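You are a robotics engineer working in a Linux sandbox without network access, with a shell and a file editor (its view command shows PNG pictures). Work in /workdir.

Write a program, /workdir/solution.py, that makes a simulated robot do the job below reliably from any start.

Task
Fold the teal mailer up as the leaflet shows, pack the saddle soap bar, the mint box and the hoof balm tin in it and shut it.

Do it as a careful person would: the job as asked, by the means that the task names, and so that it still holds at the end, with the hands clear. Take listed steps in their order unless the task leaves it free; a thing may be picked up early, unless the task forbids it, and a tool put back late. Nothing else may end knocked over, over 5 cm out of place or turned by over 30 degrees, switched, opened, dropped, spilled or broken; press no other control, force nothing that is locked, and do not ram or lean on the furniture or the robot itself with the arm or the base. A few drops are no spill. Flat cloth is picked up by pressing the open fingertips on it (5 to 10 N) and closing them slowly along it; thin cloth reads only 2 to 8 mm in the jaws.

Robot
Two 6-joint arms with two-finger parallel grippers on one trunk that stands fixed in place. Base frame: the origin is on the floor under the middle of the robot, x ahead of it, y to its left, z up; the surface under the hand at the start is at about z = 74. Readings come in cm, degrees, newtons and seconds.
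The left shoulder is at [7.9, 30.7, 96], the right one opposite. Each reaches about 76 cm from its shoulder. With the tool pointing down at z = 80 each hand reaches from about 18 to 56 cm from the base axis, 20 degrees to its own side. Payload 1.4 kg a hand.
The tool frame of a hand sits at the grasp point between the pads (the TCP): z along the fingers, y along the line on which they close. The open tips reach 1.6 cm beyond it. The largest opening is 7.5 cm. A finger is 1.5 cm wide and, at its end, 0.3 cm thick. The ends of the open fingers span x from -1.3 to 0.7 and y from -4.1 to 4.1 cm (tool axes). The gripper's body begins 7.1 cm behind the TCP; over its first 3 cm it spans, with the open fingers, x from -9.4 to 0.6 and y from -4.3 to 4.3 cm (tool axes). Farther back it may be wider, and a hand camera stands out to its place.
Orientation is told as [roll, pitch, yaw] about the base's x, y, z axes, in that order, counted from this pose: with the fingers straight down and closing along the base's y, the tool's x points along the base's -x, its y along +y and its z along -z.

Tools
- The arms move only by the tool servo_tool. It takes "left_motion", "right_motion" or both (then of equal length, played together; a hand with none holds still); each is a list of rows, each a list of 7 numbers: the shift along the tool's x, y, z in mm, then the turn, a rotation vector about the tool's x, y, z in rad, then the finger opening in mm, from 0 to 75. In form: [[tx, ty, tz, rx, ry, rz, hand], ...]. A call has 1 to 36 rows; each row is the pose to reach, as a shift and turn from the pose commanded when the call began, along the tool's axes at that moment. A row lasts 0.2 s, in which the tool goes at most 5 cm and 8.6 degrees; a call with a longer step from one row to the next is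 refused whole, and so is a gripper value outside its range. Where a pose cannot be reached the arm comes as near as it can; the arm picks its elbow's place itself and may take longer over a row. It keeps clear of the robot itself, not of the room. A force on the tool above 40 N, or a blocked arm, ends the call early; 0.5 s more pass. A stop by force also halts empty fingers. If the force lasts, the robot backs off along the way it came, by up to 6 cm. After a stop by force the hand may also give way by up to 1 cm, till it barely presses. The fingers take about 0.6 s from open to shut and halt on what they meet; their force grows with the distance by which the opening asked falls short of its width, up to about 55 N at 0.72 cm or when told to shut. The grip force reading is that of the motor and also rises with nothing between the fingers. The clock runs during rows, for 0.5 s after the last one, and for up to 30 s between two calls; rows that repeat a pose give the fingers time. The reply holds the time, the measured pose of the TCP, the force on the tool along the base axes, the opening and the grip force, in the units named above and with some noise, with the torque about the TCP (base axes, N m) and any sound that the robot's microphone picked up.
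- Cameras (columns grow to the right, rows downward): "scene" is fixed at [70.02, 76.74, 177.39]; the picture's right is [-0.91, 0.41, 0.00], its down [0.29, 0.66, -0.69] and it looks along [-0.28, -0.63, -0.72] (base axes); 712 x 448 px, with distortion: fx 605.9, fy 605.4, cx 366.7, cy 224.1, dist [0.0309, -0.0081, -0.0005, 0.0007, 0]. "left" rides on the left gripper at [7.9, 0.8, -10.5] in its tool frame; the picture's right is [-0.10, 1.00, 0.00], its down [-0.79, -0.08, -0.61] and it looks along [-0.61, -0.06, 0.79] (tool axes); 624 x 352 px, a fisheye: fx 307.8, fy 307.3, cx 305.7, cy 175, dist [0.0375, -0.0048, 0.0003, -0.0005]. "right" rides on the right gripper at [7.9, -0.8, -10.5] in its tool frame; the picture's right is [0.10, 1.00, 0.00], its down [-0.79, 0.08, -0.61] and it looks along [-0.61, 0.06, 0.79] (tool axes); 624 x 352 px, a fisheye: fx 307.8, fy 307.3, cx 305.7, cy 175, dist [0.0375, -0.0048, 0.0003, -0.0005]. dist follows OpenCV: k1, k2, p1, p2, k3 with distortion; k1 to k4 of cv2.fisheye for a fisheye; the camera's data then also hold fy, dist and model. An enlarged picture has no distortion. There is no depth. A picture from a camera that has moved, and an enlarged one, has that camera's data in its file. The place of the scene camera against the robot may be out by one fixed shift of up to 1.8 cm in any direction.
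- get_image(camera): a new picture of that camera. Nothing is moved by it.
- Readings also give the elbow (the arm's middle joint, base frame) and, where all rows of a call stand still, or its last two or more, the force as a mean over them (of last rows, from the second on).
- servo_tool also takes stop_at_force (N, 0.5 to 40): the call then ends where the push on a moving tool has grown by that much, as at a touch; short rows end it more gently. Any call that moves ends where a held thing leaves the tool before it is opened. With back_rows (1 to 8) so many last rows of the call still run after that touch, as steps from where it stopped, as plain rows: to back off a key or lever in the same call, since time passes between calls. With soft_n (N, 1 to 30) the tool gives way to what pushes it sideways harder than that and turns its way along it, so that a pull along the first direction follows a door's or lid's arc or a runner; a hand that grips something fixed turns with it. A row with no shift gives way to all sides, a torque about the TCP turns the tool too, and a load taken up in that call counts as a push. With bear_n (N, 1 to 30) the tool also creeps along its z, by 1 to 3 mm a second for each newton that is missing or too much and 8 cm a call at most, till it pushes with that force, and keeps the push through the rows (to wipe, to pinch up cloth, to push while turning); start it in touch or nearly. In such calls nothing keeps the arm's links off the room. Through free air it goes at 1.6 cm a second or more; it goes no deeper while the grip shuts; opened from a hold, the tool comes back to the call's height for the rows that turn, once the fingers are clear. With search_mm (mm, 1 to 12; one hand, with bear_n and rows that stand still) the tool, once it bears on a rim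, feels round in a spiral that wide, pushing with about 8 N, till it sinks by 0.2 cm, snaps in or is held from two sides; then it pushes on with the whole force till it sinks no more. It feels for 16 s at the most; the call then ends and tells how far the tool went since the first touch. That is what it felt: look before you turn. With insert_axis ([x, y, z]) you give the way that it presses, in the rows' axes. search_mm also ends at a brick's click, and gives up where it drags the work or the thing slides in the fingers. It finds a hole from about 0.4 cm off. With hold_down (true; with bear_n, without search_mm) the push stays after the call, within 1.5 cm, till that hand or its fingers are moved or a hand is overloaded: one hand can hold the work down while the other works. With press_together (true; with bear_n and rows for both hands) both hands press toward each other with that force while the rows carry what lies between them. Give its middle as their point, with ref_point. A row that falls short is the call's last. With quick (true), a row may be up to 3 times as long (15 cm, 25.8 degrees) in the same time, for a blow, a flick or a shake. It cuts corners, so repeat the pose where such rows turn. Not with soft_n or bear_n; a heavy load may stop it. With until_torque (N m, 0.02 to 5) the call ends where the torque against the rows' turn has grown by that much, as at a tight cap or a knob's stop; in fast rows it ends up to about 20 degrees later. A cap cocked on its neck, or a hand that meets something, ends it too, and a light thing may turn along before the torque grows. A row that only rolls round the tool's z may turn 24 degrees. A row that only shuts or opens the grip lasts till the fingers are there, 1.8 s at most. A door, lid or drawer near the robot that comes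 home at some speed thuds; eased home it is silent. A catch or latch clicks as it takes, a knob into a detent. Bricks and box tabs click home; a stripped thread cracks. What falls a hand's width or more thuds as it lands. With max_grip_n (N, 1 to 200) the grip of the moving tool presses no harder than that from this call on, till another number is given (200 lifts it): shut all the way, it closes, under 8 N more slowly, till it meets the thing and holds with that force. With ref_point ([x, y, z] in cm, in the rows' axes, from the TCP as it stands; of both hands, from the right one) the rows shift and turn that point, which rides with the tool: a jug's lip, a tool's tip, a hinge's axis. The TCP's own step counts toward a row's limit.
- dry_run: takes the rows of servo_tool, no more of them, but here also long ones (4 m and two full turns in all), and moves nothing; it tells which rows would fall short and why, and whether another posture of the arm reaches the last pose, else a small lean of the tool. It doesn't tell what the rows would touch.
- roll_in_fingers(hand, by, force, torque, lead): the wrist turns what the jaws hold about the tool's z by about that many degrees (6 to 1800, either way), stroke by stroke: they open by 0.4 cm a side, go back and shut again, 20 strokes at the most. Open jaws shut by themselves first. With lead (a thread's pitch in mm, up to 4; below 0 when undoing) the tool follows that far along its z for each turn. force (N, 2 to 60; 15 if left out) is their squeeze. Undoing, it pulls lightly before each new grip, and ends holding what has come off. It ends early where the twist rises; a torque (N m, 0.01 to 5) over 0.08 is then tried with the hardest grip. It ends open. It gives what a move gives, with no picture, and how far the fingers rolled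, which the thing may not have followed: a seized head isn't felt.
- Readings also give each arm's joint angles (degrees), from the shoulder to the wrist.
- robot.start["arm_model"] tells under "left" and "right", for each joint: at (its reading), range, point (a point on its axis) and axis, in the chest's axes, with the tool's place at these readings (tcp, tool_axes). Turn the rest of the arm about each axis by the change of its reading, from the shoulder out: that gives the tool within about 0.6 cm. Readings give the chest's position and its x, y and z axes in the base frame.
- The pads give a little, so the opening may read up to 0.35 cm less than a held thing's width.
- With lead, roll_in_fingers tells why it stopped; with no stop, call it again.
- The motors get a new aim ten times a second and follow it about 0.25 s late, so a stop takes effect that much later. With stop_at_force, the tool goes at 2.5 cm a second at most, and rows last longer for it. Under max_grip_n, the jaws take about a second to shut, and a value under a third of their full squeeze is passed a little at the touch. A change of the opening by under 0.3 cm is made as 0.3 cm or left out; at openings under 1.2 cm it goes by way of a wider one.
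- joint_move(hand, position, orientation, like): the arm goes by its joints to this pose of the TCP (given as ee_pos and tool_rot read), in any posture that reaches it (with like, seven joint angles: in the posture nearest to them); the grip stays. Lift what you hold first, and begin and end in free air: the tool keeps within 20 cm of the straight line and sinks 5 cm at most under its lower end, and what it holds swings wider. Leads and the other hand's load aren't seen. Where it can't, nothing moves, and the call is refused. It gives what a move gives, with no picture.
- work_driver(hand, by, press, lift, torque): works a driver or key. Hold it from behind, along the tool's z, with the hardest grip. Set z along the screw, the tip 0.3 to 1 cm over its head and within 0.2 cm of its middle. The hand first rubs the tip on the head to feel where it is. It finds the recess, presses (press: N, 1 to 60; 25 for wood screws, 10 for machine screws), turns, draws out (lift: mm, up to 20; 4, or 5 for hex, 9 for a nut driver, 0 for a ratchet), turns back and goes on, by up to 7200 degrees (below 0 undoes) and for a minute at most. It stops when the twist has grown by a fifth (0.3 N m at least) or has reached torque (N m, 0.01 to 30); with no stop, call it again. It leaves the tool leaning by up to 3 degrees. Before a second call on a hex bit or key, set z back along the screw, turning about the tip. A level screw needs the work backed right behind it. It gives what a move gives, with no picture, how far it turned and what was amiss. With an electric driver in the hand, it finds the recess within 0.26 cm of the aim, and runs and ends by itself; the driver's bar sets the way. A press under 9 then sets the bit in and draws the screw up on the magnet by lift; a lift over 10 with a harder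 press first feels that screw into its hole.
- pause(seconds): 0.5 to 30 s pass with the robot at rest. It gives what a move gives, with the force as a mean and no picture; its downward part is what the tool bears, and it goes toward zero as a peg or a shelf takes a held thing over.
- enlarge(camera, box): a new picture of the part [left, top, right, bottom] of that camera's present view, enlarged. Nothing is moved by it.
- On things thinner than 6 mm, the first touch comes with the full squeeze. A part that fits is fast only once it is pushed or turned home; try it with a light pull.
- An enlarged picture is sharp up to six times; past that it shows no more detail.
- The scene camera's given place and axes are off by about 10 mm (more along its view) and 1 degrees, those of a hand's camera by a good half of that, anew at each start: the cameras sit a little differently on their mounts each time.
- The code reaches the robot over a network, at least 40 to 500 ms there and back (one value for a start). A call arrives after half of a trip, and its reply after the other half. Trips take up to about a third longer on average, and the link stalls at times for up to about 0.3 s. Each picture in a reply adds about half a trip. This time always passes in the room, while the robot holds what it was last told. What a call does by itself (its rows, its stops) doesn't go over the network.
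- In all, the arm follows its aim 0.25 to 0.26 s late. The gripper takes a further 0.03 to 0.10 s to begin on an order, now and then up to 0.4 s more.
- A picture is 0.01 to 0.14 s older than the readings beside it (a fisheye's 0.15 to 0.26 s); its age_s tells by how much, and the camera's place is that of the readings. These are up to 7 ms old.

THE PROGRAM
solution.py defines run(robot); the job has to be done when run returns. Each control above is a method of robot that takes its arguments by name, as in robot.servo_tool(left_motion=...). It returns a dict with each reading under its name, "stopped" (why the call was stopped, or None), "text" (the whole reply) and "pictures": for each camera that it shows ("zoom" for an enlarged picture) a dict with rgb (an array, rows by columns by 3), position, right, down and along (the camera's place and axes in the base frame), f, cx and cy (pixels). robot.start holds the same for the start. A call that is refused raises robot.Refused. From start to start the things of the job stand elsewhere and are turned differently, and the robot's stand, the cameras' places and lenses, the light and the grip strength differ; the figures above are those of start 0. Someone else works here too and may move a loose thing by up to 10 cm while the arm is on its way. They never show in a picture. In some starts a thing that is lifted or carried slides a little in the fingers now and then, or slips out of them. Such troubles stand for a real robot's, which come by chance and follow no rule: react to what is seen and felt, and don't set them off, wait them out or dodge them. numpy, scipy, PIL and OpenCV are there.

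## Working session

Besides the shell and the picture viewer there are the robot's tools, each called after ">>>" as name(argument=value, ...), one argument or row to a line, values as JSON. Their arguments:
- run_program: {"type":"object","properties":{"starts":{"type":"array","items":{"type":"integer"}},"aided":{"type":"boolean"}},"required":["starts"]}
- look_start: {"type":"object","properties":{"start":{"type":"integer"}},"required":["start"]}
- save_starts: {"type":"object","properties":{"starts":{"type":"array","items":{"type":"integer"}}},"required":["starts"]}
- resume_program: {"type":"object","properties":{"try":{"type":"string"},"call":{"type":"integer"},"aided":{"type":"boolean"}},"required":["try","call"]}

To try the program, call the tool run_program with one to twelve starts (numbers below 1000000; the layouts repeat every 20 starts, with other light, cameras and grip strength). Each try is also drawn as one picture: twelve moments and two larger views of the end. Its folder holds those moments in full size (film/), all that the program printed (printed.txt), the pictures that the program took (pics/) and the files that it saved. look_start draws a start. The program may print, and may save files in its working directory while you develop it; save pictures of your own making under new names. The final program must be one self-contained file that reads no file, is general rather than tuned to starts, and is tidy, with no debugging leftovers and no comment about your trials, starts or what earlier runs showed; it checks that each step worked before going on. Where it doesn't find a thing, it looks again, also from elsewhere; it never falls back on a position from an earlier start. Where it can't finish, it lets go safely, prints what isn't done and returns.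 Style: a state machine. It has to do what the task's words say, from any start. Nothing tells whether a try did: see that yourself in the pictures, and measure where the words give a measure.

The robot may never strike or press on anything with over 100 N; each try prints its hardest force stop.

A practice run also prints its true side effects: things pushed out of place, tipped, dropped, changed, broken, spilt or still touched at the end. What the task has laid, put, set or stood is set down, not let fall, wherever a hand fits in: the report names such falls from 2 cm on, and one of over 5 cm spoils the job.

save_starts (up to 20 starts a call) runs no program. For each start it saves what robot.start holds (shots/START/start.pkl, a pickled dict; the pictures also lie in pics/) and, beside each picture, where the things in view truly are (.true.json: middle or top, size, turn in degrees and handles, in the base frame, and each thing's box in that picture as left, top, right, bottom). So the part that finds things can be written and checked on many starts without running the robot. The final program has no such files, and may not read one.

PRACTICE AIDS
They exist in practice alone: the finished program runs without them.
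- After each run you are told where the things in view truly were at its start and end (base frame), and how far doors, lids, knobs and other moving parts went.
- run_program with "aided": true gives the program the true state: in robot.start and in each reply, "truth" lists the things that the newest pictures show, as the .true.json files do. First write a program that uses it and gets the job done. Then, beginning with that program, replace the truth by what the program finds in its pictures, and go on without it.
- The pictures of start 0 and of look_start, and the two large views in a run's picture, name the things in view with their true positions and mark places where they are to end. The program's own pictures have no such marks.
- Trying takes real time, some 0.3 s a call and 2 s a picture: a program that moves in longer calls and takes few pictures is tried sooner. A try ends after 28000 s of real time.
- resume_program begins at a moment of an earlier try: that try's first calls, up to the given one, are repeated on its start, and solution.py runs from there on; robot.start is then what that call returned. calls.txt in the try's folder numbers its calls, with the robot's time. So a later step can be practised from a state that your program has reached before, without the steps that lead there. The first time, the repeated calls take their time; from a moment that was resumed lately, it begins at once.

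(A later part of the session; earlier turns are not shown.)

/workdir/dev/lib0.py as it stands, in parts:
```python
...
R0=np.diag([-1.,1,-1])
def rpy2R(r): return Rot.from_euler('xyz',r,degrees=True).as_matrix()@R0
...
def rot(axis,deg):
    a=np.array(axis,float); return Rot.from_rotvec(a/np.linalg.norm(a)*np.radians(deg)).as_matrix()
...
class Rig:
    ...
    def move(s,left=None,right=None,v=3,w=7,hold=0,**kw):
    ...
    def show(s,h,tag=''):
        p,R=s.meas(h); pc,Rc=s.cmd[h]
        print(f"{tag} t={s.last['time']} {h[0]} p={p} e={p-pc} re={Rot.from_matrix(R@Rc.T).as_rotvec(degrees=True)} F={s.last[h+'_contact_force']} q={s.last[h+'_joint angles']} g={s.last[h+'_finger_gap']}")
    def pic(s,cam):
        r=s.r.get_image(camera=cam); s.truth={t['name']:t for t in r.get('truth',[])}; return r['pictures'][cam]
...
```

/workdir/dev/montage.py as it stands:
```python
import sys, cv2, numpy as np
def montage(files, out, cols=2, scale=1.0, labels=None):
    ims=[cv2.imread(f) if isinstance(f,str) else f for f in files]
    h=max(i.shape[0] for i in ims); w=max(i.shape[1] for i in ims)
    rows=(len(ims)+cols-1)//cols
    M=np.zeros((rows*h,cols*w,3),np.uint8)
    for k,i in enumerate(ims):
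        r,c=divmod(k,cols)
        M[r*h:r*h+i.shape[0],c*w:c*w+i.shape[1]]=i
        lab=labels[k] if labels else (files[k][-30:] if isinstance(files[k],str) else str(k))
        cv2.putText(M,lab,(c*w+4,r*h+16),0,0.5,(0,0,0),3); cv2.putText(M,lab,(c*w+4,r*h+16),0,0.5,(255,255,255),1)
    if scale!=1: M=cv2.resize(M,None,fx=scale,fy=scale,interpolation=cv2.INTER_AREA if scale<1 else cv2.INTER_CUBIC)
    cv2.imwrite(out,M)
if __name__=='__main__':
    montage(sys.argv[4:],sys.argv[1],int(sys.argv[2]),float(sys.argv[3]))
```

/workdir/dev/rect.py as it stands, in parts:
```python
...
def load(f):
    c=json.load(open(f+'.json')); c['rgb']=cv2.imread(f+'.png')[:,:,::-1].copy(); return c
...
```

View /workdir/view/a.png

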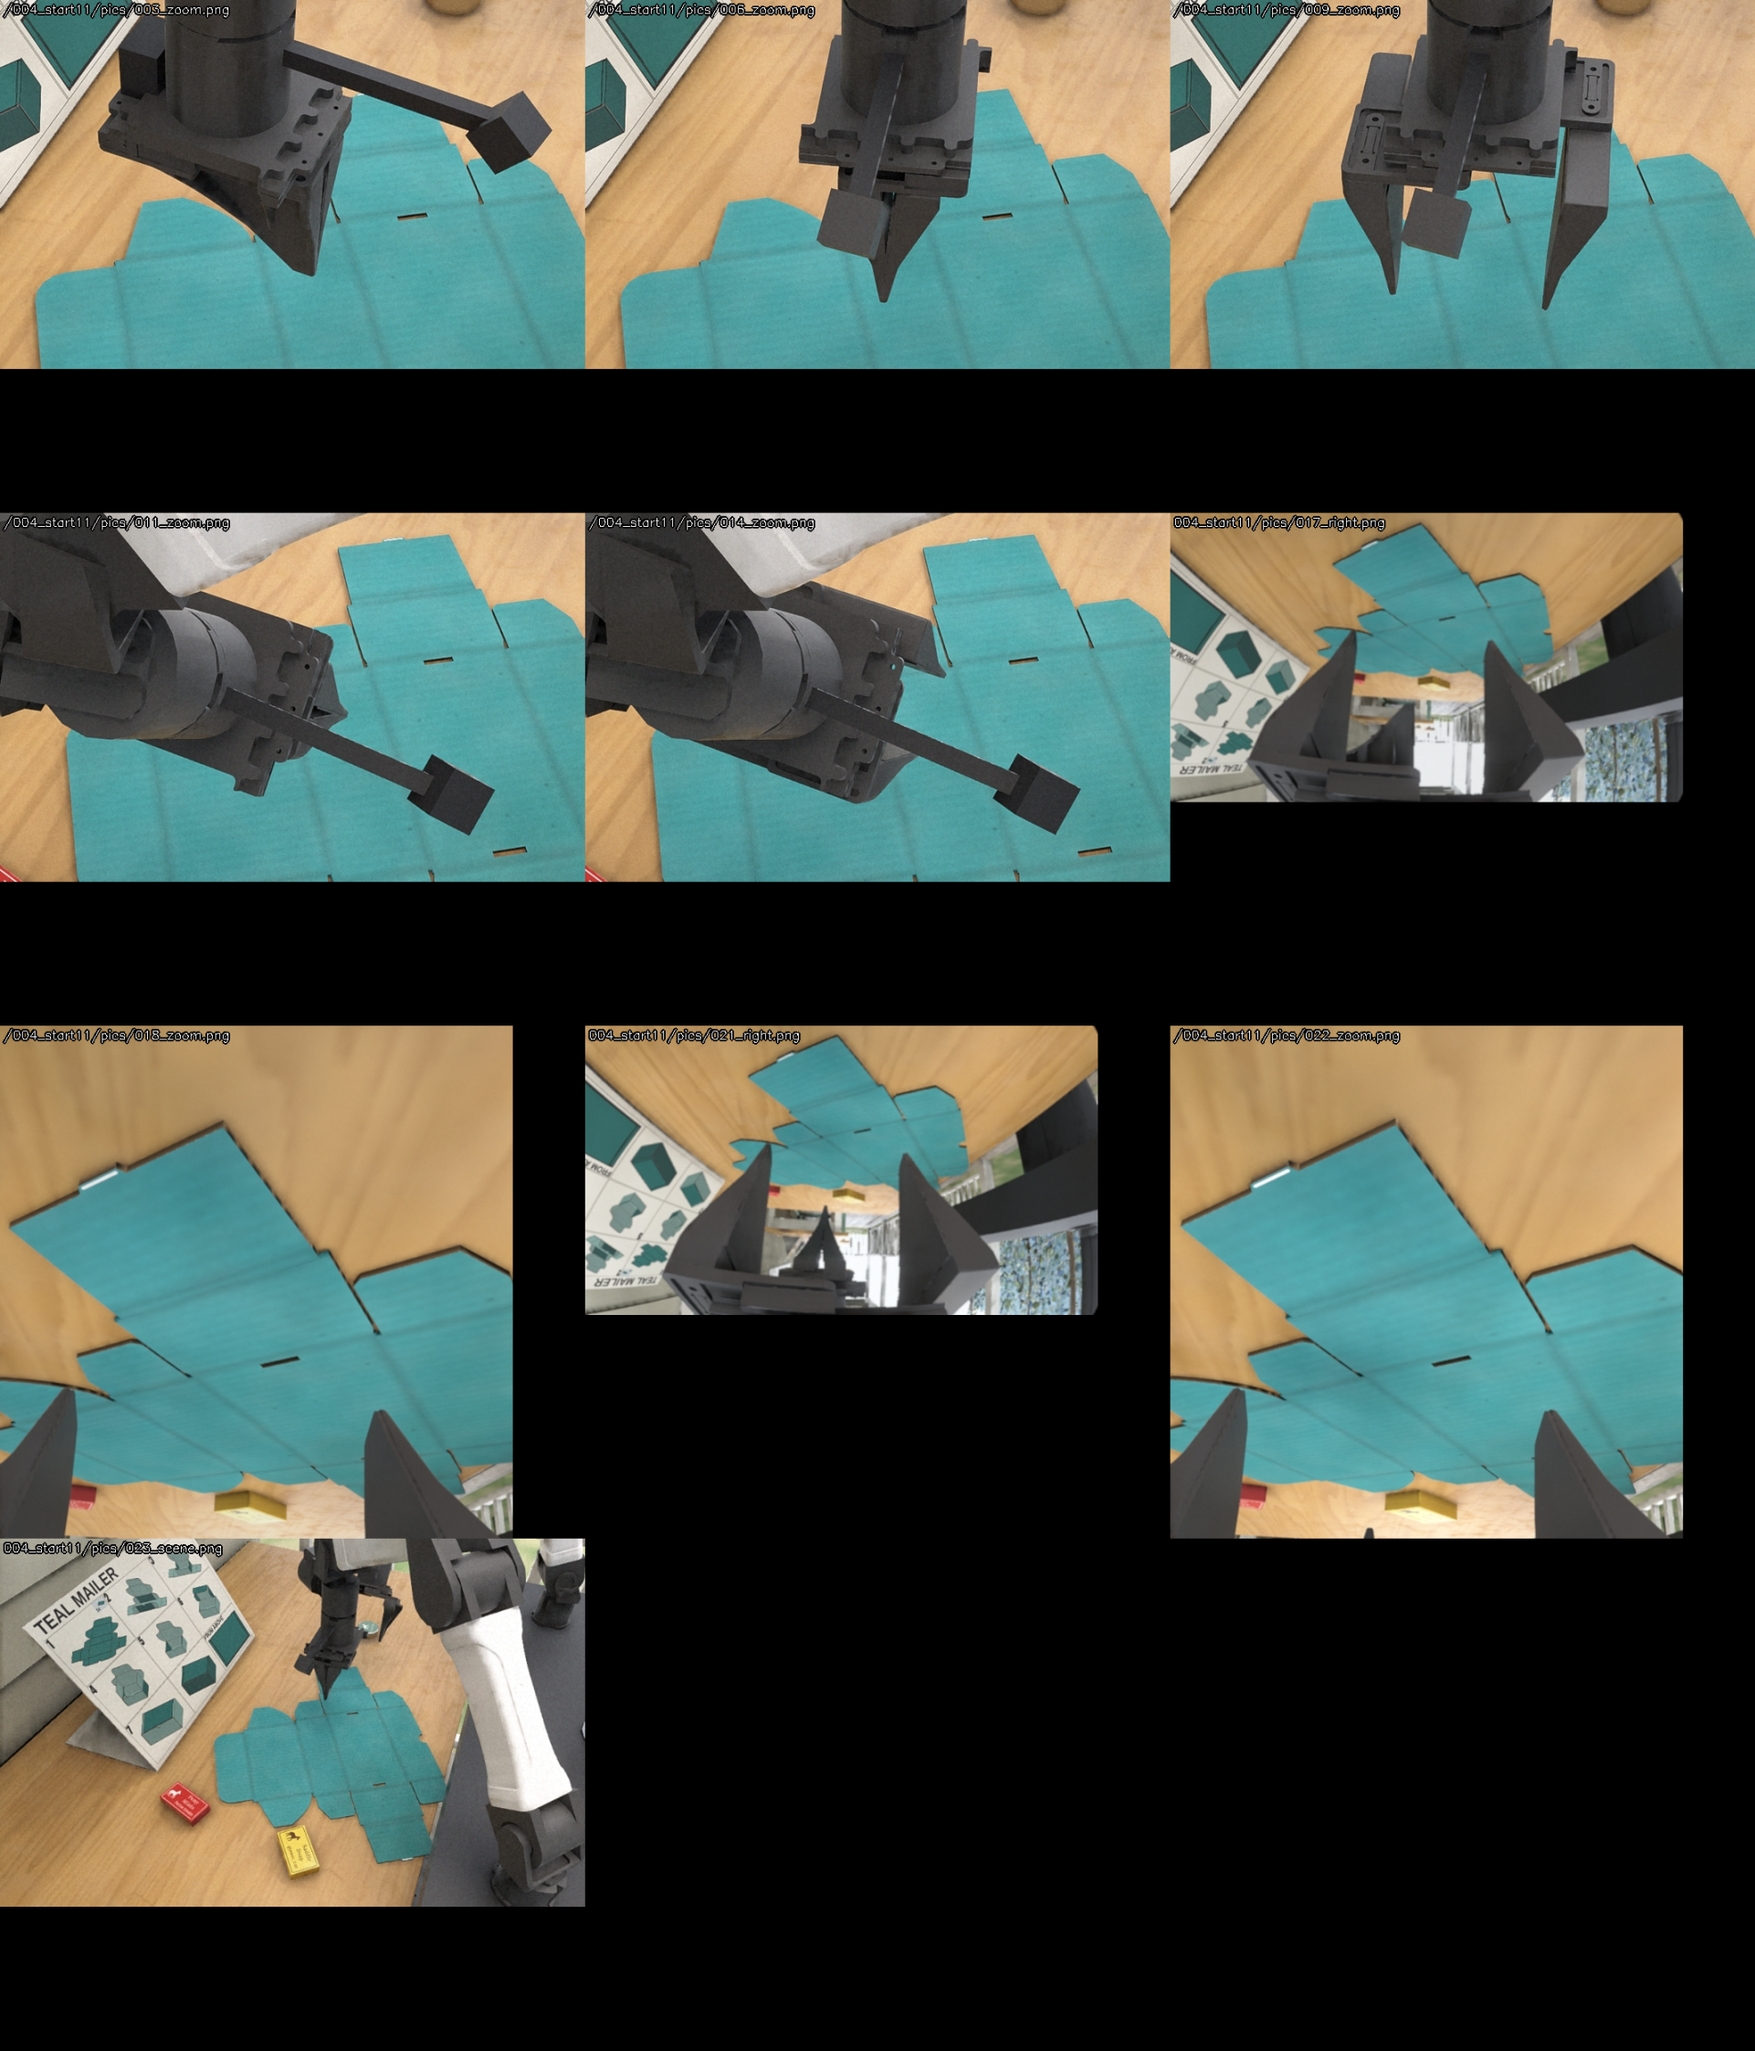

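```bash
cd /workdir; cat > dev/kin0.py <<'EOF'
class Arm:
    """Closed-form kinematics; joint values in the right arm's sense, q = (q1, q2, q3, q4, q5, q6) in degrees."""
    def __init__(s,side):
        s.sign=np.array([1,1,1,1,1,1.]) if side=='right' else np.array([-1,1,1,1,-1,-1.])
        s.base=np.array([6,-30 if side=='right' else 30,96.])
EOF
python3 - <<'EOF'
import pickle, numpy as np
from scipy.spatial.transform import Rotation as Rot
np.set_printoptions(precision=3, suppress=True, linewidth=160)
for h in ('left','right'):
  Z=[]
  for s in range(20):
    d=pickle.load(open(f'/workdir/shots/{s}/start.pkl','rb')); m=d['arm_model'][h]
    idx=[0,1,3,4,5,6]; at=np.array(m['at'])[idx]; P=np.array(m['point'])[idx]; A=np.array(m['axis'])[idx]
    q=np.array([0,0,90,0,90,0.])
    R=np.eye(3); t=np.zeros(3); pts=[]; ax=[]
    for i in range(6):
        pts.append(R@P[i]+t); ax.append(R@A[i])
        Ri=Rot.from_rotvec(A[i]/np.linalg.norm(A[i])*np.radians(q[i]-at[i])).as_matrix(); t=t+R@(P[i]-Ri@P[i]); R=R@Ri
    Z.append(np.vstack([pts,ax,R@np.array(m['tcp'])+t,(R@np.array(m['tool_axes']).T).T]))
  print(h); print(np.hstack([np.mean(Z,0),np.std(Z,0)]))
EOF
```

```text
left
[[ 6.    30.    -4.09   0.     0.     0.   ]
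 [ 7.999 29.998 -0.     0.003  0.003  0.   ]
 [ 7.999 29.998 26.401  0.003  0.003  0.003]
 [32.5   29.997 32.4    0.004  0.002  0.004]
 [39.901 29.999 36.351  0.005  0.004  0.005]
 [43.43  29.999 32.401  0.004  0.004  0.005]
 [ 0.     0.    -1.     0.     0.     0.   ]
 [-0.     1.     0.     0.     0.     0.   ]
 [-0.     1.    -0.     0.     0.     0.   ]
 [-0.     1.     0.     0.     0.     0.   ]
 [ 0.     0.     1.     0.     0.     0.   ]
 [-1.     0.    -0.     0.     0.     0.   ]
 [56.53  29.999 28.001  0.006  0.005  0.008]
 [-0.    -0.    -1.     0.     0.     0.   ]
 [ 0.     1.    -0.     0.     0.     0.   ]
 [ 1.    -0.     0.     0.     0.     0.   ]]
right
[[  6.    -30.     -4.09    0.      0.      0.   ]
 [  8.    -29.998  -0.      0.003   0.003   0.   ]
 [  8.    -29.999  26.401   0.004   0.003   0.003]
 [ 32.499 -29.997  32.401   0.004   0.003   0.004]
 [ 39.899 -29.999  36.351   0.004   0.004   0.007]
 [ 43.429 -30.     32.402   0.004   0.003   0.007]
 [  0.      0.      1.      0.      0.      0.   ]
 [ -0.      1.      0.      0.      0.      0.   ]
 [ -0.      1.      0.      0.      0.      0.   ]
 [ -0.      1.      0.      0.      0.      0.   ]
 [  0.     -0.     -1.      0.      0.      0.   ]
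 [  1.      0.      0.      0.      0.      0.   ]
 [ 56.528 -29.999  28.001   0.005   0.005   0.007]
 [  0.      0.     -1.      0.      0.      0.   ]
 [ -0.      1.      0.      0.      0.      0.   ]
 [  1.      0.      0.      0.      0.      0.   ]]
```

```bash
cd /workdir; cat > dev/kin0.py <<'EOF'
RT=np.array([[0,0,1.],[0,1,0],[-1,0,0]])
QLO=np.array([-148,-88,2,-88,2,-118.]); QHI=np.array([173,118,175,88,178,118.])
FORE=np.hypot(24.5,6); FORE_A=np.degrees(np.arctan2(6,24.5))
def side(h): return 1 if h=='right' else -1
def fk(h,q,joints=False):
    s=side(h); Rz=rot([0,0,1],s*q[0]); b=np.array([6,-30.*s,96])
    S=b+Rz@[2,0,0]; E=S+Rz@rot([0,1,0],q[1])@[0,0,26.4]; J=E+Rz@rot([0,1,0],q[1]+q[2]-90)@[24.5,0,6]
    R4=Rz@rot([0,1,0],q[1]+q[2]-90+q[3]); W=J+R4@[7.4,0,0]
    R=R4@rot([0,0,1],-s*(q[4]-90))@rot([1,0,0],s*q[5])@RT
    p=W+R@[4.4,0,16.63]
    return (p,R,S,E,J,W) if joints else (p,R)
def ik(h,p,R):
    s=side(h); W=np.array(p)-R@[4.4,0,16.63]-[6,-30.*s,96]
    q1=np.degrees(np.arctan2(W[1],W[0])); r=np.hypot(W[0],W[1])-2
    phi,a,q6=Rot.from_matrix(rot([0,0,1],-q1)@R@RT.T).as_euler('YZX',degrees=True)
    u=r-7.4*np.cos(np.radians(phi)); w=W[2]+7.4*np.sin(np.radians(phi)); d=np.hypot(u,w)
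    c=(26.4**2+FORE**2-d*d)/(2*26.4*FORE); inner=np.degrees(np.arccos(np.clip(c,-1,1)))
    q3=180-inner+FORE_A
    q2=90-np.degrees(np.arctan2(w,u))-np.degrees(np.arccos(np.clip((26.4**2+d*d-FORE**2)/(2*26.4*d),-1,1)))
    return np.array([s*q1,q2,q3,phi-q2-q3+90,90-s*a,s*q6]), 26.4+FORE-d
def qread(r,h): return np.array(r[h+'_joint angles'])[[0,1,3,4,5,6]]
EOF
cat dev/lib0.py dev/kin0.py > /tmp/t.py; cat >> /tmp/t.py <<'EOF'
for s in range(3):
    d=pickle.load(open(f'/workdir/shots/{s}/start.pkl','rb'))
    for h in H:
        p,R=np.array(d[h+'_ee_pos']),rpy2R(d[h+'_tool_rot']); q=qread(d,h)
        print(fk(h,q)[0]-p, ik(h,p,R)[0]-q)
EOF
python3 /tmp/t.py
cat > dev/e2.py <<'EOF'
def run(robot):
    g=Rig(robot); g.scene=robot.start['pictures']['scene']
    rng=np.random.default_rng(1); log=[]; t0=time.time()
    g.move(left=[([35,22,88],R0,0)],right=[([35,-22,88],R0,0)])
    q={h:ik(h,*g.cmd[h])[0] for h in H}; q0={h:q[h].copy() for h in H}
    for k in range(40):
        step=[4,4,1.5,6][k%4]; n=[2,6,3,12][(k//4)%4]; a={}; qp={}
        for h in H:
            tgt=q0[h]+rng.uniform(-1,1,6)*step*[1,.7,.7,1.5,1.5,1.5]
            a[h]=[fk(h,q[h]+(tgt-q[h])*i/n) for i in range(1,n+1)]; qp[h]=q[h]; q[h]=tgt
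        g.move(left=a['left'],right=a['right'],v=4.5,w=8)
        r=g.last
        r2=robot.pause(seconds=0.5) if k%4==0 else r
        log.append(dict(qp=qp,q=dict(q),m={h:qread(r,h) for h in H},m2={h:qread(r2,h) for h in H},F={h:r[h+'_contact_force'] for h in H},T={h:r[h+'_torque'] for h in H},n=n))
    print('wall',time.time()-t0)
    pickle.dump(log,open('log.pkl','wb'))
    # views of the flat blank from several postures
    P=[]
    for h,s in (('left',1),('right',-1)):
        for p,R in (([30,s*8,90],R0),([36,s*4,82],rot([1,0,0],-s*30)@R0),([40,s*10,84],rot([0,0,1],-s*60)@R0),([32,s*6,84],rot([0,0,1],-s*45)@rot([0,1,0],-25)@R0),([45,s*5,86],rot([0,1,0],-10)@R0),([45,s*5,86],rot([0,1,0],0)@R0),([45,s*5,86],rot([0,1,0],-10)@R0)):
            g.move(**{h:[(p,R,0)]}); g.show(h); P.append((h,g.pic(h),{k:v for k,v in g.last.items() if k!='pictures'}))
        g.move(**{h:[([30,s*30,92],R0,0)]})
    pickle.dump(P,open('views.pkl','wb'))
    print('wall',time.time()-t0)
EOF
cat dev/lib0.py dev/kin0.py dev/e2.py > solution.py
```

```text
[ 0. -0. -0.] [-0.04  0.05 -0.06  0.07 -0.06 -0.04]
[-0.04  0.   -0.02] [-0.    0.03 -0.08 -0.01  0.02 -0.  ]
[ 0.01  0.   -0.  ] [ 0.01 -0.07  0.08 -0.06 -0.01  0.01]
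[ 0.01  0.   -0.  ] [ 0.04 -0.08  0.07 -0.05  0.06  0.04]
[0.01 0.01 0.  ] [ 0.02 -0.03  0.04 -0.01  0.    0.02]
[-0.01  0.03 -0.05] [-0.02 -0.09  0.01  0.03  0.04 -0.02]
```

>>> run_program(
  starts=[7,18],
)

```text
start 7: the program ran to its end; ended at 127 s after 81 calls; force stops 0; side effects: none; picture: runs/005_start7/film.png
truly, at the start (base frame, cm): teal mailer middle [38.3, -1.0, 74.1], turned -90.0 degrees; saddle soap bar middle [64.7, 21.2, 74.9], turned -48.0 degrees; teal mailer inside top [38.7, -1.0, 74.3], turned -90.0 degrees; mint box middle [52.5, 30.1, 74.8], turned 78.0 degrees; hoof balm tin middle [36.5, -51.7, 74.9], turned 162.0 degrees; teal mailer right front ear middle [30.0, -12.2, 74.1], turned to -0.0 degrees (shut 90.0, open 0.0); teal mailer right outer wall middle [38.2, -13.5, 74.1], turned to -0.0 degrees (shut 90.0, open 0.0); teal mailer right wall top middle [38.2, -17.0, 74.1], turned to -0.0 degrees (shut 90.0, open 0.0); teal mailer left front ear middle [30.2, 10.3, 74.1], turned to -0.0 degrees (shut 90.0, open 0.0); teal mailer front wall middle [30.0, -1.0, 74.1], turned to 0.0 degrees (shut 90.0, open 0.0); teal mailer right inner wall middle [38.2, -20.4, 74.1], turned to -0.0 degrees (shut 90.0, open 0.0); teal mailer left outer wall middle [38.3, 11.5, 74.1], turned to -0.0 degrees (shut 90.0, open 0.0); teal mailer left wall top middle [38.3, 15.0, 74.1], turned to -0.0 degrees (shut 90.0, open 0.0); teal mailer left inner wall middle [38.4, 18.4, 74.1], turned to -0.0 degrees (shut 90.0, open 0.0); teal mailer right back ear middle [46.4, -12.3, 74.1], turned to 0.0 degrees (shut 90.0, open 0.0); teal mailer left back ear middle [46.5, 10.2, 74.1], turned to 0.0 degrees (shut 90.0, open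 0.0)
truly, at the end (base frame, cm): teal mailer middle [38.3, -1.0, 74.1], turned -90.0 degrees; saddle soap bar middle [64.7, 21.2, 74.9], turned -48.0 degrees; teal mailer inside top [38.7, -1.0, 74.3], turned -90.0 degrees; mint box middle [52.5, 30.1, 74.8], turned 78.0 degrees; hoof balm tin middle [36.5, -51.7, 74.9], turned 162.0 degrees; teal mailer right inner wall middle [38.2, -20.4, 74.1], turned to -0.0 degrees (shut 90.0, open 0.0); teal mailer left inner wall middle [38.4, 18.4, 74.1], turned to -0.0 degrees (shut 90.0, open 0.0); teal mailer right wall top middle [38.2, -17.0, 74.1], turned to -0.0 degrees (shut 90.0, open 0.0); teal mailer left wall top middle [38.3, 15.0, 74.1], turned to -0.0 degrees (shut 90.0, open 0.0); teal mailer right front ear middle [30.0, -12.2, 74.1], turned to -0.0 degrees (shut 90.0, open 0.0); teal mailer right outer wall middle [38.2, -13.5, 74.1], turned to -0.0 degrees (shut 90.0, open 0.0); teal mailer left front ear middle [30.2, 10.3, 74.1], turned to -0.0 degrees (shut 90.0, open 0.0); teal mailer left outer wall middle [38.3, 11.5, 74.1], turned to -0.0 degrees (shut 90.0, open 0.0); teal mailer right back ear middle [46.4, -12.3, 74.1], turned to 0.0 degrees (shut 90.0, open 0.0); teal mailer left back ear middle [46.5, 10.2, 74.1], turned to 0.0 degrees (shut 90.0, open 0.0); teal mailer front wall middle [30.0, -1.0, 74.1], turned to 0.0 degrees (shut 90.0, open 0.0)
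truly, parts that move: teal mailer right front ear turns from 90 (shut) to 0 (open) degrees: -0 at the start, -0 to -0 on the way, -0 at the end; teal mailer right outer wall turns from 90 (shut) to 0 (open) degrees: -0 at the start, -0 to -0 on the way, -0 at the end; teal mailer right wall top turns from 90 (shut) to 0 (open) degrees: -0 at the start, -0 to -0 on the way, -0 at the end; teal mailer left front ear turns from 90 (shut) to 0 (open) degrees: -0 at the start, -0 to -0 on the way, -0 at the end; teal mailer front wall turns from 90 (shut) to 0 (open) degrees: 0 at the start, 0 to 0 on the way, 0 at the end; teal mailer right inner wall turns from 90 (shut) to 0 (open) degrees: -0 at the start, -0 to -0 on the way, -0 at the end; teal mailer left outer wall turns from 90 (shut) to 0 (open) degrees: -0 at the start, -0 to -0 on the way, -0 at the end; teal mailer left wall top turns from 90 (shut) to 0 (open) degrees: -0 at the start, -0 to -0 on the way, -0 at the end
wall 73.58724904060364
 t=92.1 l p=[30.45  8.49 90.06] e=[0.45 0.49 0.06] re=[-0.42 -1.4  -1.3 ] F=[-3.7, 2.7, -1.0] q=[37.1, 20.2, 0.0, 98.7, 59.7, 90.5, 35.8] g=0.0
 t=94.2 l p=[35.85  4.47 82.46] e=[-0.15  0.47  0.46] re=[2.9  0.03 1.  ] F=[0.5, -0.4, 1.2] q=[27.7, 31.5, 0.0, 106.1, 28.5, 66.4, 31.5] g=0.0
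 t=97.4 l p=[39.72  9.9  84.36] e=[-0.28 -0.1   0.36] re=[-1.82  0.3   2.59] F=[-4.9, 2.6, 0.6] q=[32.8, 39.9, 0.0, 81.8, 57.6, 88.3, -24.7] g=0.0
 t=99.7 l p=[31.46  7.02 83.38] e=[-0.54  1.02 -0.62] re=[ 2.94  2.72 -1.76] F=[2.0, -1.2, -0.8] q=[41.8, 15.1, 0.0, 122.7, 21.4, 88.3, -4.6] g=0.0
 t=102.3 l p=[45.56  4.09 86.57] e=[ 0.56 -0.91  0.57] re=[-2.02 -2.66 -2.69] F=[-2.6, 1.5, -0.1] q=[32.2, 46.0, 0.0, 65.3, 56.6, 94.5, 29.2] g=0.0
 t=103.8 l p=[45.89  4.53 86.43] e=[ 0.89 -0.47  0.43] re=[-0.59 -3.8   0.18] F=[-4.0, 3.0, -0.4] q=[30.3, 57.9, 0.0, 44.4, 74.2, 91.4, 30.5] g=0.0
 t=105.4 l p=[44.06  5.72 85.22] e=[-0.94  0.72 -0.78] re=[ 0.9   3.9  -0.17] F=[3.9, -1.8, 0.7] q=[31.1, 49.1, 0.0, 63.1, 63.1, 93.8, 30.7] g=0.0
 t=110.3 r p=[29.98 -8.01 89.66] e=[-0.02 -0.01 -0.34] re=[1.2  0.12 1.7 ] F=[-2.4, -1.4, -0.7] q=[37.5, 21.1, 0.0, 98.7, 59.6, 89.0, 35.8] g=0.0
 t=112.5 r p=[35.93 -4.52 82.55] e=[-0.07 -0.52  0.55] re=[-2.7   0.12 -0.9 ] F=[0.1, 0.6, 1.0] q=[27.4, 31.6, 0.0, 105.9, 28.8, 66.1, 31.3] g=0.0
 t=115.6 r p=[39.83 -9.8  84.36] e=[-0.17  0.2   0.36] re=[ 1.77  0.22 -2.39] F=[-4.5, -4.5, -1.3] q=[32.9, 40.1, 0.0, 81.5, 57.6, 88.4, -24.7] g=0.0
 t=117.8 r p=[31.32 -6.8  83.27] e=[-0.68 -0.8  -0.73] re=[-2.47  2.77  2.02] F=[2.4, 1.2, -0.1] q=[42.1, 15.2, 0.0, 122.9, 20.8, 88.0, -4.4] g=0.0
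 t=120.3 r p=[45.53 -4.38 86.7 ] e=[0.53 0.62 0.7 ] re=[ 2.1  -2.56  2.41] F=[-3.7, -2.6, -0.2] q=[31.9, 45.6, 0.0, 65.8, 56.6, 94.4, 29.3] g=0.0
 t=121.9 r p=[45.98 -4.6  86.41] e=[0.98 0.4  0.41] re=[ 0.59 -3.7  -0.28] F=[-4.9, -2.6, -1.2] q=[30.2, 58.2, 0.0, 43.8, 74.5, 91.4, 30.5] g=0.0
 t=123.4 r p=[44.02 -5.67 85.2 ] e=[-0.98 -0.67 -0.8 ] re=[-0.81  4.1   0.29] F=[4.4, 2.7, 1.3] q=[31.2, 49.2, 0.0, 63.0, 63.2, 93.8, 30.7] g=0.0
wall 110.77497267723083

start 18: the program ran to its end; ended at 111 s after 81 calls; force stops 0; side effects: none; picture: runs/005_start18/film.png
truly, at the start (base frame, cm): teal mailer middle [33.8, -4.7, 74.1], turned -107.0 degrees; saddle soap bar middle [42.0, 40.4, 74.9], turned -2.0 degrees; teal mailer inside top [34.2, -4.8, 74.3], turned -107.0 degrees; mint box middle [47.9, 28.2, 74.8], turned 167.0 degrees; hoof balm tin middle [42.9, -27.9, 74.9], turned 173.0 degrees; teal mailer right outer wall middle [30.2, -16.6, 74.1], turned to -0.0 degrees (shut 90.0, open 0.0); teal mailer right wall top middle [29.2, -20.0, 74.1], turned to -0.0 degrees (shut 90.0, open 0.0); teal mailer right front ear middle [22.8, -13.1, 74.1], turned to -0.0 degrees (shut 90.0, open 0.0); teal mailer right back ear middle [38.4, -17.8, 74.1], turned to 0.0 degrees (shut 90.0, open 0.0); teal mailer front wall middle [25.9, -2.3, 74.1], turned to 0.0 degrees (shut 90.0, open 0.0); teal mailer right inner wall middle [28.3, -23.2, 74.1], turned to -0.0 degrees (shut 90.0, open 0.0); teal mailer back wall middle [41.8, -7.0, 74.1], turned to -0.0 degrees (shut 90.0, open 0.0); teal mailer left inner wall middle [39.4, 13.9, 74.1], turned to -0.0 degrees (shut 90.0, open 0.0); teal mailer left wall top middle [38.4, 10.7, 74.1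], turned to -0.0 degrees (shut 90.0, open 0.0); teal mailer right lid wing middle [46.5, -19.4, 74.1], turned to 0.0 degrees (shut 90.0, open 0.0); teal mailer left front ear middle [29.3, 8.5, 74.1], turned to -0.0 degrees (shut 90.0, open 0.0)
truly, at the end (base frame, cm): teal mailer middle [33.8, -4.7, 74.1], turned -107.0 degrees; saddle soap bar middle [42.0, 40.4, 74.9], turned -2.0 degrees; teal mailer inside top [34.2, -4.8, 74.3], turned -107.0 degrees; mint box middle [47.9, 28.2, 74.8], turned 167.0 degrees; hoof balm tin middle [42.9, -27.9, 74.9], turned 173.0 degrees; teal mailer right inner wall middle [28.3, -23.2, 74.1], turned to -0.0 degrees (shut 90.0, open 0.0); teal mailer right wall top middle [29.2, -20.0, 74.1], turned to -0.0 degrees (shut 90.0, open 0.0); teal mailer right outer wall middle [30.2, -16.6, 74.1], turned to -0.0 degrees (shut 90.0, open 0.0); teal mailer right back ear middle [38.4, -17.8, 74.1], turned to 0.0 degrees (shut 90.0, open 0.0); teal mailer left inner wall middle [39.4, 13.9, 74.1], turned to -0.0 degrees (shut 90.0, open 0.0); teal mailer right front ear middle [22.8, -13.1, 74.1], turned to -0.0 degrees (shut 90.0, open 0.0); teal mailer right lid wing middle [46.5, -19.4, 74.1], turned to 0.0 degrees (shut 90.0, open 0.0); teal mailer left wall top middle [38.4, 10.7, 74.1], turned to -0.0 degrees (shut 90.0, open 0.0); teal mailer left front ear middle [29.3, 8.5, 74.1], turned to -0.0 degrees (shut 90.0, open 0.0); teal mailer left outer wall middle [37.4, 7.3, 74.1], turned to -0.0 degrees (shut 90.0, open 0.0); teal mailer back wall middle [41.8, -7.0, 74.1], turned to -0.0 degrees (shut 90.0, open 0.0)
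truly, parts that move: teal mailer right outer wall turns from 90 (shut) to 0 (open) degrees: -0 at the start, -0 to -0 on the way, -0 at the end; teal mailer right wall top turns from 90 (shut) to 0 (open) degrees: -0 at the start, -0 to -0 on the way, -0 at the end; teal mailer right front ear turns from 90 (shut) to 0 (open) degrees: -0 at the start, -0 to -0 on the way, -0 at the end; teal mailer right back ear turns from 90 (shut) to 0 (open) degrees: 0 at the start, 0 to 0 on the way, 0 at the end; teal mailer front wall turns from 90 (shut) to 0 (open) degrees: 0 at the start, 0 to 0 on the way, 0 at the end; teal mailer right inner wall turns from 90 (shut) to 0 (open) degrees: -0 at the start, -0 to -0 on the way, -0 at the end; teal mailer back wall turns from 90 (shut) to 0 (open) degrees: -0 at the start, -0 to -0 on the way, -0 at the end; teal mailer left inner wall turns from 90 (shut) to 0 (open) degrees: -0 at the start, -0 to -0 on the way, -0 at the end
wall 65.85040235519409
 t=82.7 l p=[30.14  8.25 90.  ] e=[0.14 0.25 0.  ] re=[-0.31 -1.   -1.2 ] F=[-2.6, 1.1, -0.2] q=[37.6, 20.4, 0.0, 98.7, 60.0, 90.4, 36.4] g=0.0
 t=84.5 l p=[35.87  4.39 82.43] e=[-0.13  0.39  0.43] re=[2.6  0.02 0.9 ] F=[0.9, 0.5, 1.2] q=[27.7, 31.7, 0.0, 106.0, 28.4, 66.2, 31.5] g=0.0
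 t=87.2 l p=[39.67  9.84 84.35] e=[-0.33 -0.16  0.35] re=[-1.51  0.37  2.19] F=[-4.0, 2.3, -0.5] q=[33.0, 40.0, 0.0, 81.7, 57.7, 88.6, -24.8] g=0.0
 t=89.0 l p=[31.28  6.89 83.4 ] e=[-0.72  0.89 -0.6 ] re=[ 2.59  2.5  -1.9 ] F=[2.7, -1.9, 0.0] q=[42.1, 14.7, 0.0, 123.2, 20.7, 88.2, -4.4] g=0.0
 t=91.2 l p=[45.65  4.46 86.53] e=[ 0.65 -0.54  0.53] re=[-2.   -2.47 -2.29] F=[-3.5, 3.3, 0.0] q=[31.8, 46.0, 0.0, 65.5, 56.7, 94.5, 29.3] g=0.0
 t=92.4 l p=[45.91  4.61 86.17] e=[ 0.91 -0.39  0.17] re=[-0.49 -3.3   0.19] F=[-4.7, 3.0, -1.7] q=[30.2, 58.6, 0.0, 43.8, 74.5, 91.2, 30.4] g=0.0
 t=93.5 l p=[44.15  5.53 85.49] e=[-0.85  0.53 -0.51] re=[ 0.7  3.5 -0.2] F=[4.1, -2.1, 0.4] q=[31.3, 48.9, 0.0, 62.7, 63.1, 93.9, 30.8] g=0.0
 t=97.9 r p=[29.85 -8.05 89.29] e=[-0.15 -0.05 -0.71] re=[0.69 0.51 1.7 ] F=[-0.5, 0.0, -0.2] q=[37.6, 21.6, 0.0, 98.9, 59.6, 89.2, 35.9] g=0.0
 t=99.6 r p=[35.84 -4.56 82.54] e=[-0.16 -0.56  0.54] re=[-2.8   0.02 -1.  ] F=[0.5, 0.3, 1.2] q=[27.5, 31.3, 0.0, 106.2, 28.7, 66.3, 31.4] g=0.0
 t=102.4 r p=[39.84 -9.71 84.24] e=[-0.16  0.29  0.24] re=[ 1.75 -0.01 -2.39] F=[-3.5, -2.0, 0.3] q=[33.0, 40.1, 0.0, 81.6, 57.2, 88.5, -24.6] g=0.0
 t=104.2 r p=[31.35 -7.12 83.26] e=[-0.65 -1.12 -0.74] re=[-2.93  2.58  1.82] F=[2.6, 1.7, -1.1] q=[41.9, 14.9, 0.0, 123.2, 20.8, 88.4, -4.7] g=0.0
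 t=106.3 r p=[45.59 -4.37 86.67] e=[0.59 0.63 0.67] re=[ 2.11 -2.76  2.51] F=[-3.6, -2.5, -1.7] q=[31.9, 45.5, 0.0, 66.0, 56.3, 94.5, 29.1] g=0.0
 t=107.5 r p=[46.   -4.67 86.4 ] e=[1.   0.33 0.4 ] re=[ 0.59 -3.8  -0.28] F=[-4.9, -2.6, -0.2] q=[30.1, 58.0, 0.0, 44.3, 74.2, 91.4, 30.4] g=0.0
 t=108.6 r p=[44.   -5.59 85.46] e=[-1.   -0.59 -0.54] re=[-1.01  3.8   0.36] F=[4.1, 1.8, 0.5] q=[31.4, 49.0, 0.0, 62.8, 63.4, 94.0, 30.7] g=0.0
wall 96.6297333240509
```

```bash
cd /workdir; ls runs runs/*start7
```

```text
runs:
002_start11
003_start13
004_start11
005_start18
005_start7

runs/005_start7:
calls.txt
film
film.png
log.pkl
pics
printed.txt
solution.py
views.pkl
```

```bash
cd /workdir; cat > /tmp/a.py <<'EOF'
import pickle, numpy as np
np.set_printoptions(precision=2, suppress=True, linewidth=160)
for run in ('005_start7','005_start18'):
  L=pickle.load(open(f'runs/{run}/log.pkl','rb'))
  for h in ('left','right'):
    print(run,h)
    for j in range(6):
        prev=np.array([l['m2'][h][j] for l in L[:-1]]); cmd=np.array([l['q'][h][j] for l in L[1:]]); m=np.array([l['m'][h][j] for l in L[1:]]); m2=np.array([l['m2'][h][j] for l in L[1:]])
        d=cmd-prev; e=m-cmd; mv=m-prev
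        up=mv>0.4; dn=mv<-0.4
        print(j+1,'up',e[up].mean().round(2),e[up].std().round(2),'dn',e[dn].mean().round(2),e[dn].std().round(2),'creep',np.abs(m2-m).max().round(2), 'stuck range',e[~up&~dn].min().round(2),e[~up&~dn].max().round(2))
L=pickle.load(open(f'runs/005_start7/log.pkl','rb')); h='left'
for j in (1,2,3):
    rows=sorted((round(l['q'][h][j]-p['m2'][h][j],1),round(l['m'][h][j]-l['q'][h][j],1),l['n']) for p,l in zip(L[:-1],L[1:]))
    print(j+1,[tuple(float(x) for x in r) for r in rows])
EOF
python3 /tmp/a.py; python3 dev/montage.py view/a.png 3 1 $(ls runs/005_start7/pics/*.png | grep -v /000_ | head -7)
```

```text
005_start7 leftTraceback (most recent call last):
  File "/tmp/a.py", line 11, in <module>
    print(j+1,'up',e[up].mean().round(2),e[up].std().round(2),'dn',e[dn].mean().round(2),e[dn].std().round(2),'creep',np.abs(m2-m).max().round(2), 'stuck range',e[~up&~dn].min().round(2),e[~up&~dn].max().round(2))
                                                                                                                                                                 ~~~~~~~~~~~~~~^^
    return umr_minimum(a, axis, None, out, keepdims, initial, where)
ValueError: zero-size array to reduction operation minimum which has no identity
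```

View /workdir/view/a.png

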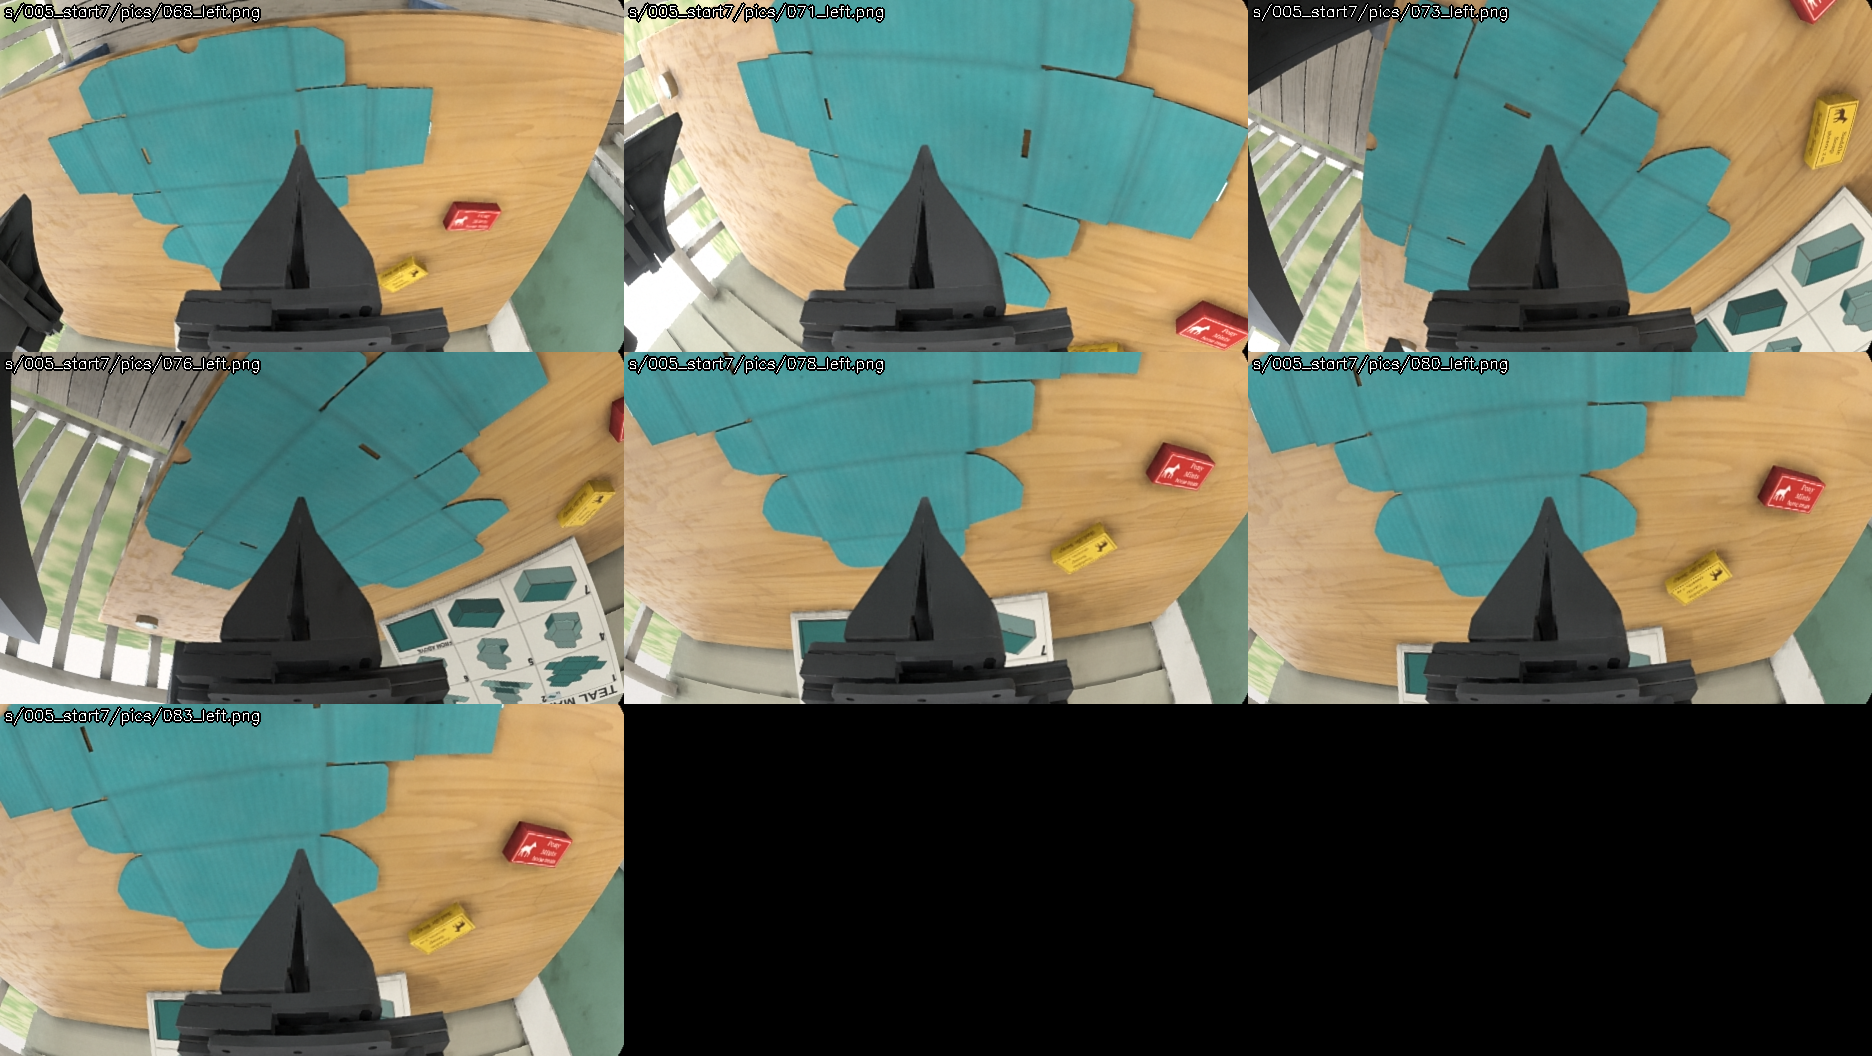

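```bash
cd /workdir; sed -i "s/, 'stuck range'.*$/)/" /tmp/a.py; python3 /tmp/a.py
```

```text
005_start7 left
1 up -0.46 0.12 dn 0.4 0.15 creep 0.1
2 up -1.1 0.18 dn 1.19 0.15 creep 0.2
3 up -0.76 0.16 dn 1.06 0.19 creep 0.4
4 up -0.72 0.25 dn 0.96 0.42 creep 1.0
5 up -0.96 0.32 dn 0.96 0.33 creep 0.6
6 up -0.99 0.38 dn 0.79 0.52 creep 1.3
005_start7 right
1 up -0.39 0.12 dn 0.39 0.11 creep 0.1
2 up -1.05 0.18 dn 1.34 0.19 creep 0.2
3 up -0.79 0.24 dn 1.06 0.17 creep 0.1
4 up -0.69 0.39 dn 0.92 0.38 creep 0.7
5 up -0.95 0.22 dn 0.89 0.36 creep 0.9
6 up -0.83 0.24 dn 0.91 0.33 creep 1.1
005_start18 left
1 up -0.35 0.13 dn 0.32 0.12 creep 0.1
2 up -0.89 0.09 dn 1.28 0.17 creep 0.1
3 up -0.72 0.21 dn 0.95 0.18 creep 0.1
4 up -0.76 0.23 dn 0.92 0.32 creep 0.9
5 up -0.86 0.32 dn 0.77 0.3 creep 0.8
6 up -0.9 0.44 dn 0.89 0.43 creep 1.9
005_start18 right
1 up -0.32 0.11 dn 0.36 0.1 creep 0.2
2 up -1.07 0.13 dn 1.1 0.14 creep 0.1
3 up -0.58 0.14 dn 0.99 0.19 creep 0.2
4 up -0.93 0.21 dn 1.03 0.41 creep 0.5
5 up -0.87 0.21 dn 1.13 0.27 creep 1.0
6 up -0.87 0.29 dn 0.98 0.42 creep 1.6
2 [(-4.1, 1.3, 6.0), (-3.9, 1.1, 3.0), (-3.4, 1.0, 2.0), (-2.6, 1.3, 6.0), (-1.8, 1.4, 12.0), (-1.4, 1.3, 2.0), (-1.4, 1.3, 12.0), (-1.4, 1.3, 12.0), (-1.2, 1.0, 2.0), (-1.2, 1.1, 12.0), (-1.0, 0.9, 3.0), (-1.0, 0.9, 6.0), (-1.0, 1.0, 2.0), (-0.7, 0.7, 3.0), (-0.6, 0.7, 2.0), (-0.5, 0.4, 2.0), (-0.4, 0.4, 2.0), (-0.4, 0.4, 6.0), (-0.2, 0.3, 2.0), (0.0, -0.1, 2.0), (0.0, -0.1, 3.0), (0.2, -0.2, 6.0), (0.3, -0.2, 12.0), (0.4, -0.4, 12.0), (0.5, -0.5, 2.0), (0.5, -0.4, 6.0), (0.5, -0.4, 12.0), (0.7, -0.7, 2.0), (0.9, -0.8, 6.0), (1.0, -0.8, 3.0), (1.1, -1.0, 6.0), (1.2, -1.1, 3.0), (1.2, -1.1, 6.0), (1.3, -0.9, 6.0), (1.5, -1.0, 6.0), (2.7, -1.1, 3.0), (2.7, -1.0, 6.0), (3.1, -1.4, 3.0), (4.1, -1.3, 12.0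)]
3 [(-2.9, 0.8, 12.0), (-2.6, 0.8, 2.0), (-2.6, 1.3, 3.0), (-2.4, 1.3, 12.0), (-2.1, 1.2, 12.0), (-1.7, 1.2, 6.0), (-1.6, 1.0, 3.0), (-1.4, 0.9, 2.0), (-1.3, 0.9, 2.0), (-1.3, 0.9, 6.0), (-0.9, 0.7, 12.0), (-0.9, 0.9, 2.0), (-0.8, 0.7, 6.0), (-0.7, 0.7, 2.0), (-0.5, 0.5, 6.0), (-0.3, 0.3, 6.0), (-0.2, 0.2, 6.0), (-0.0, 0.0, 2.0), (0.2, -0.1, 3.0), (0.3, -0.4, 6.0), (0.4, -0.3, 2.0), (0.4, -0.3, 12.0), (0.6, -0.7, 12.0), (0.6, -0.5, 3.0), (0.6, -0.5, 6.0), (0.7, -0.4, 2.0), (0.8, -0.6, 3.0), (0.9, -0.7, 6.0), (1.1, -1.1, 2.0), (1.3, -0.9, 12.0), (1.3, -0.6, 12.0), (1.4, -0.8, 2.0), (1.8, -0.7, 6.0), (1.9, -0.7, 3.0), (2.3, -1.2, 3.0), (2.3, -0.8, 6.0), (2.3, -0.6, 2.0), (2.6, -0.7, 3.0), (2.7, -0.7, 6.0)]
4 [(-9.6, 1.6, 3.0), (-8.4, 0.5, 6.0), (-7.7, 1.4, 2.0), (-7.6, 1.5, 3.0), (-7.0, 0.9, 2.0), (-5.8, 1.1, 6.0), (-5.2, 1.4, 2.0), (-5.0, 0.9, 6.0), (-4.9, 1.1, 6.0), (-4.6, 0.8, 12.0), (-3.7, 0.8, 6.0), (-3.6, 0.7, 12.0), (-3.3, 1.1, 2.0), (-2.9, 0.9, 12.0), (-2.4, 0.8, 2.0), (-2.4, 1.1, 6.0), (-2.0, 1.0, 6.0), (-1.9, 0.8, 2.0), (-0.7, 0.7, 12.0), (-0.1, -0.3, 2.0), (-0.1, 0.1, 6.0), (0.1, -0.1, 12.0), (0.7, -0.5, 3.0), (0.8, -0.2, 6.0), (1.3, -0.3, 2.0), (1.8, -0.7, 12.0), (2.0, -0.9, 2.0), (2.0, -0.6, 2.0), (2.4, -0.6, 6.0), (2.6, -0.5, 3.0), (3.0, -0.9, 3.0), (3.4, -0.7, 6.0), (5.6, -1.0, 2.0), (5.8, -0.6, 3.0), (6.2, -0.8, 3.0), (7.1, -0.9, 12.0), (7.8, -1.2, 3.0), (10.0, -0.7, 6.0), (10.5, -0.9, 12.0)]
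```

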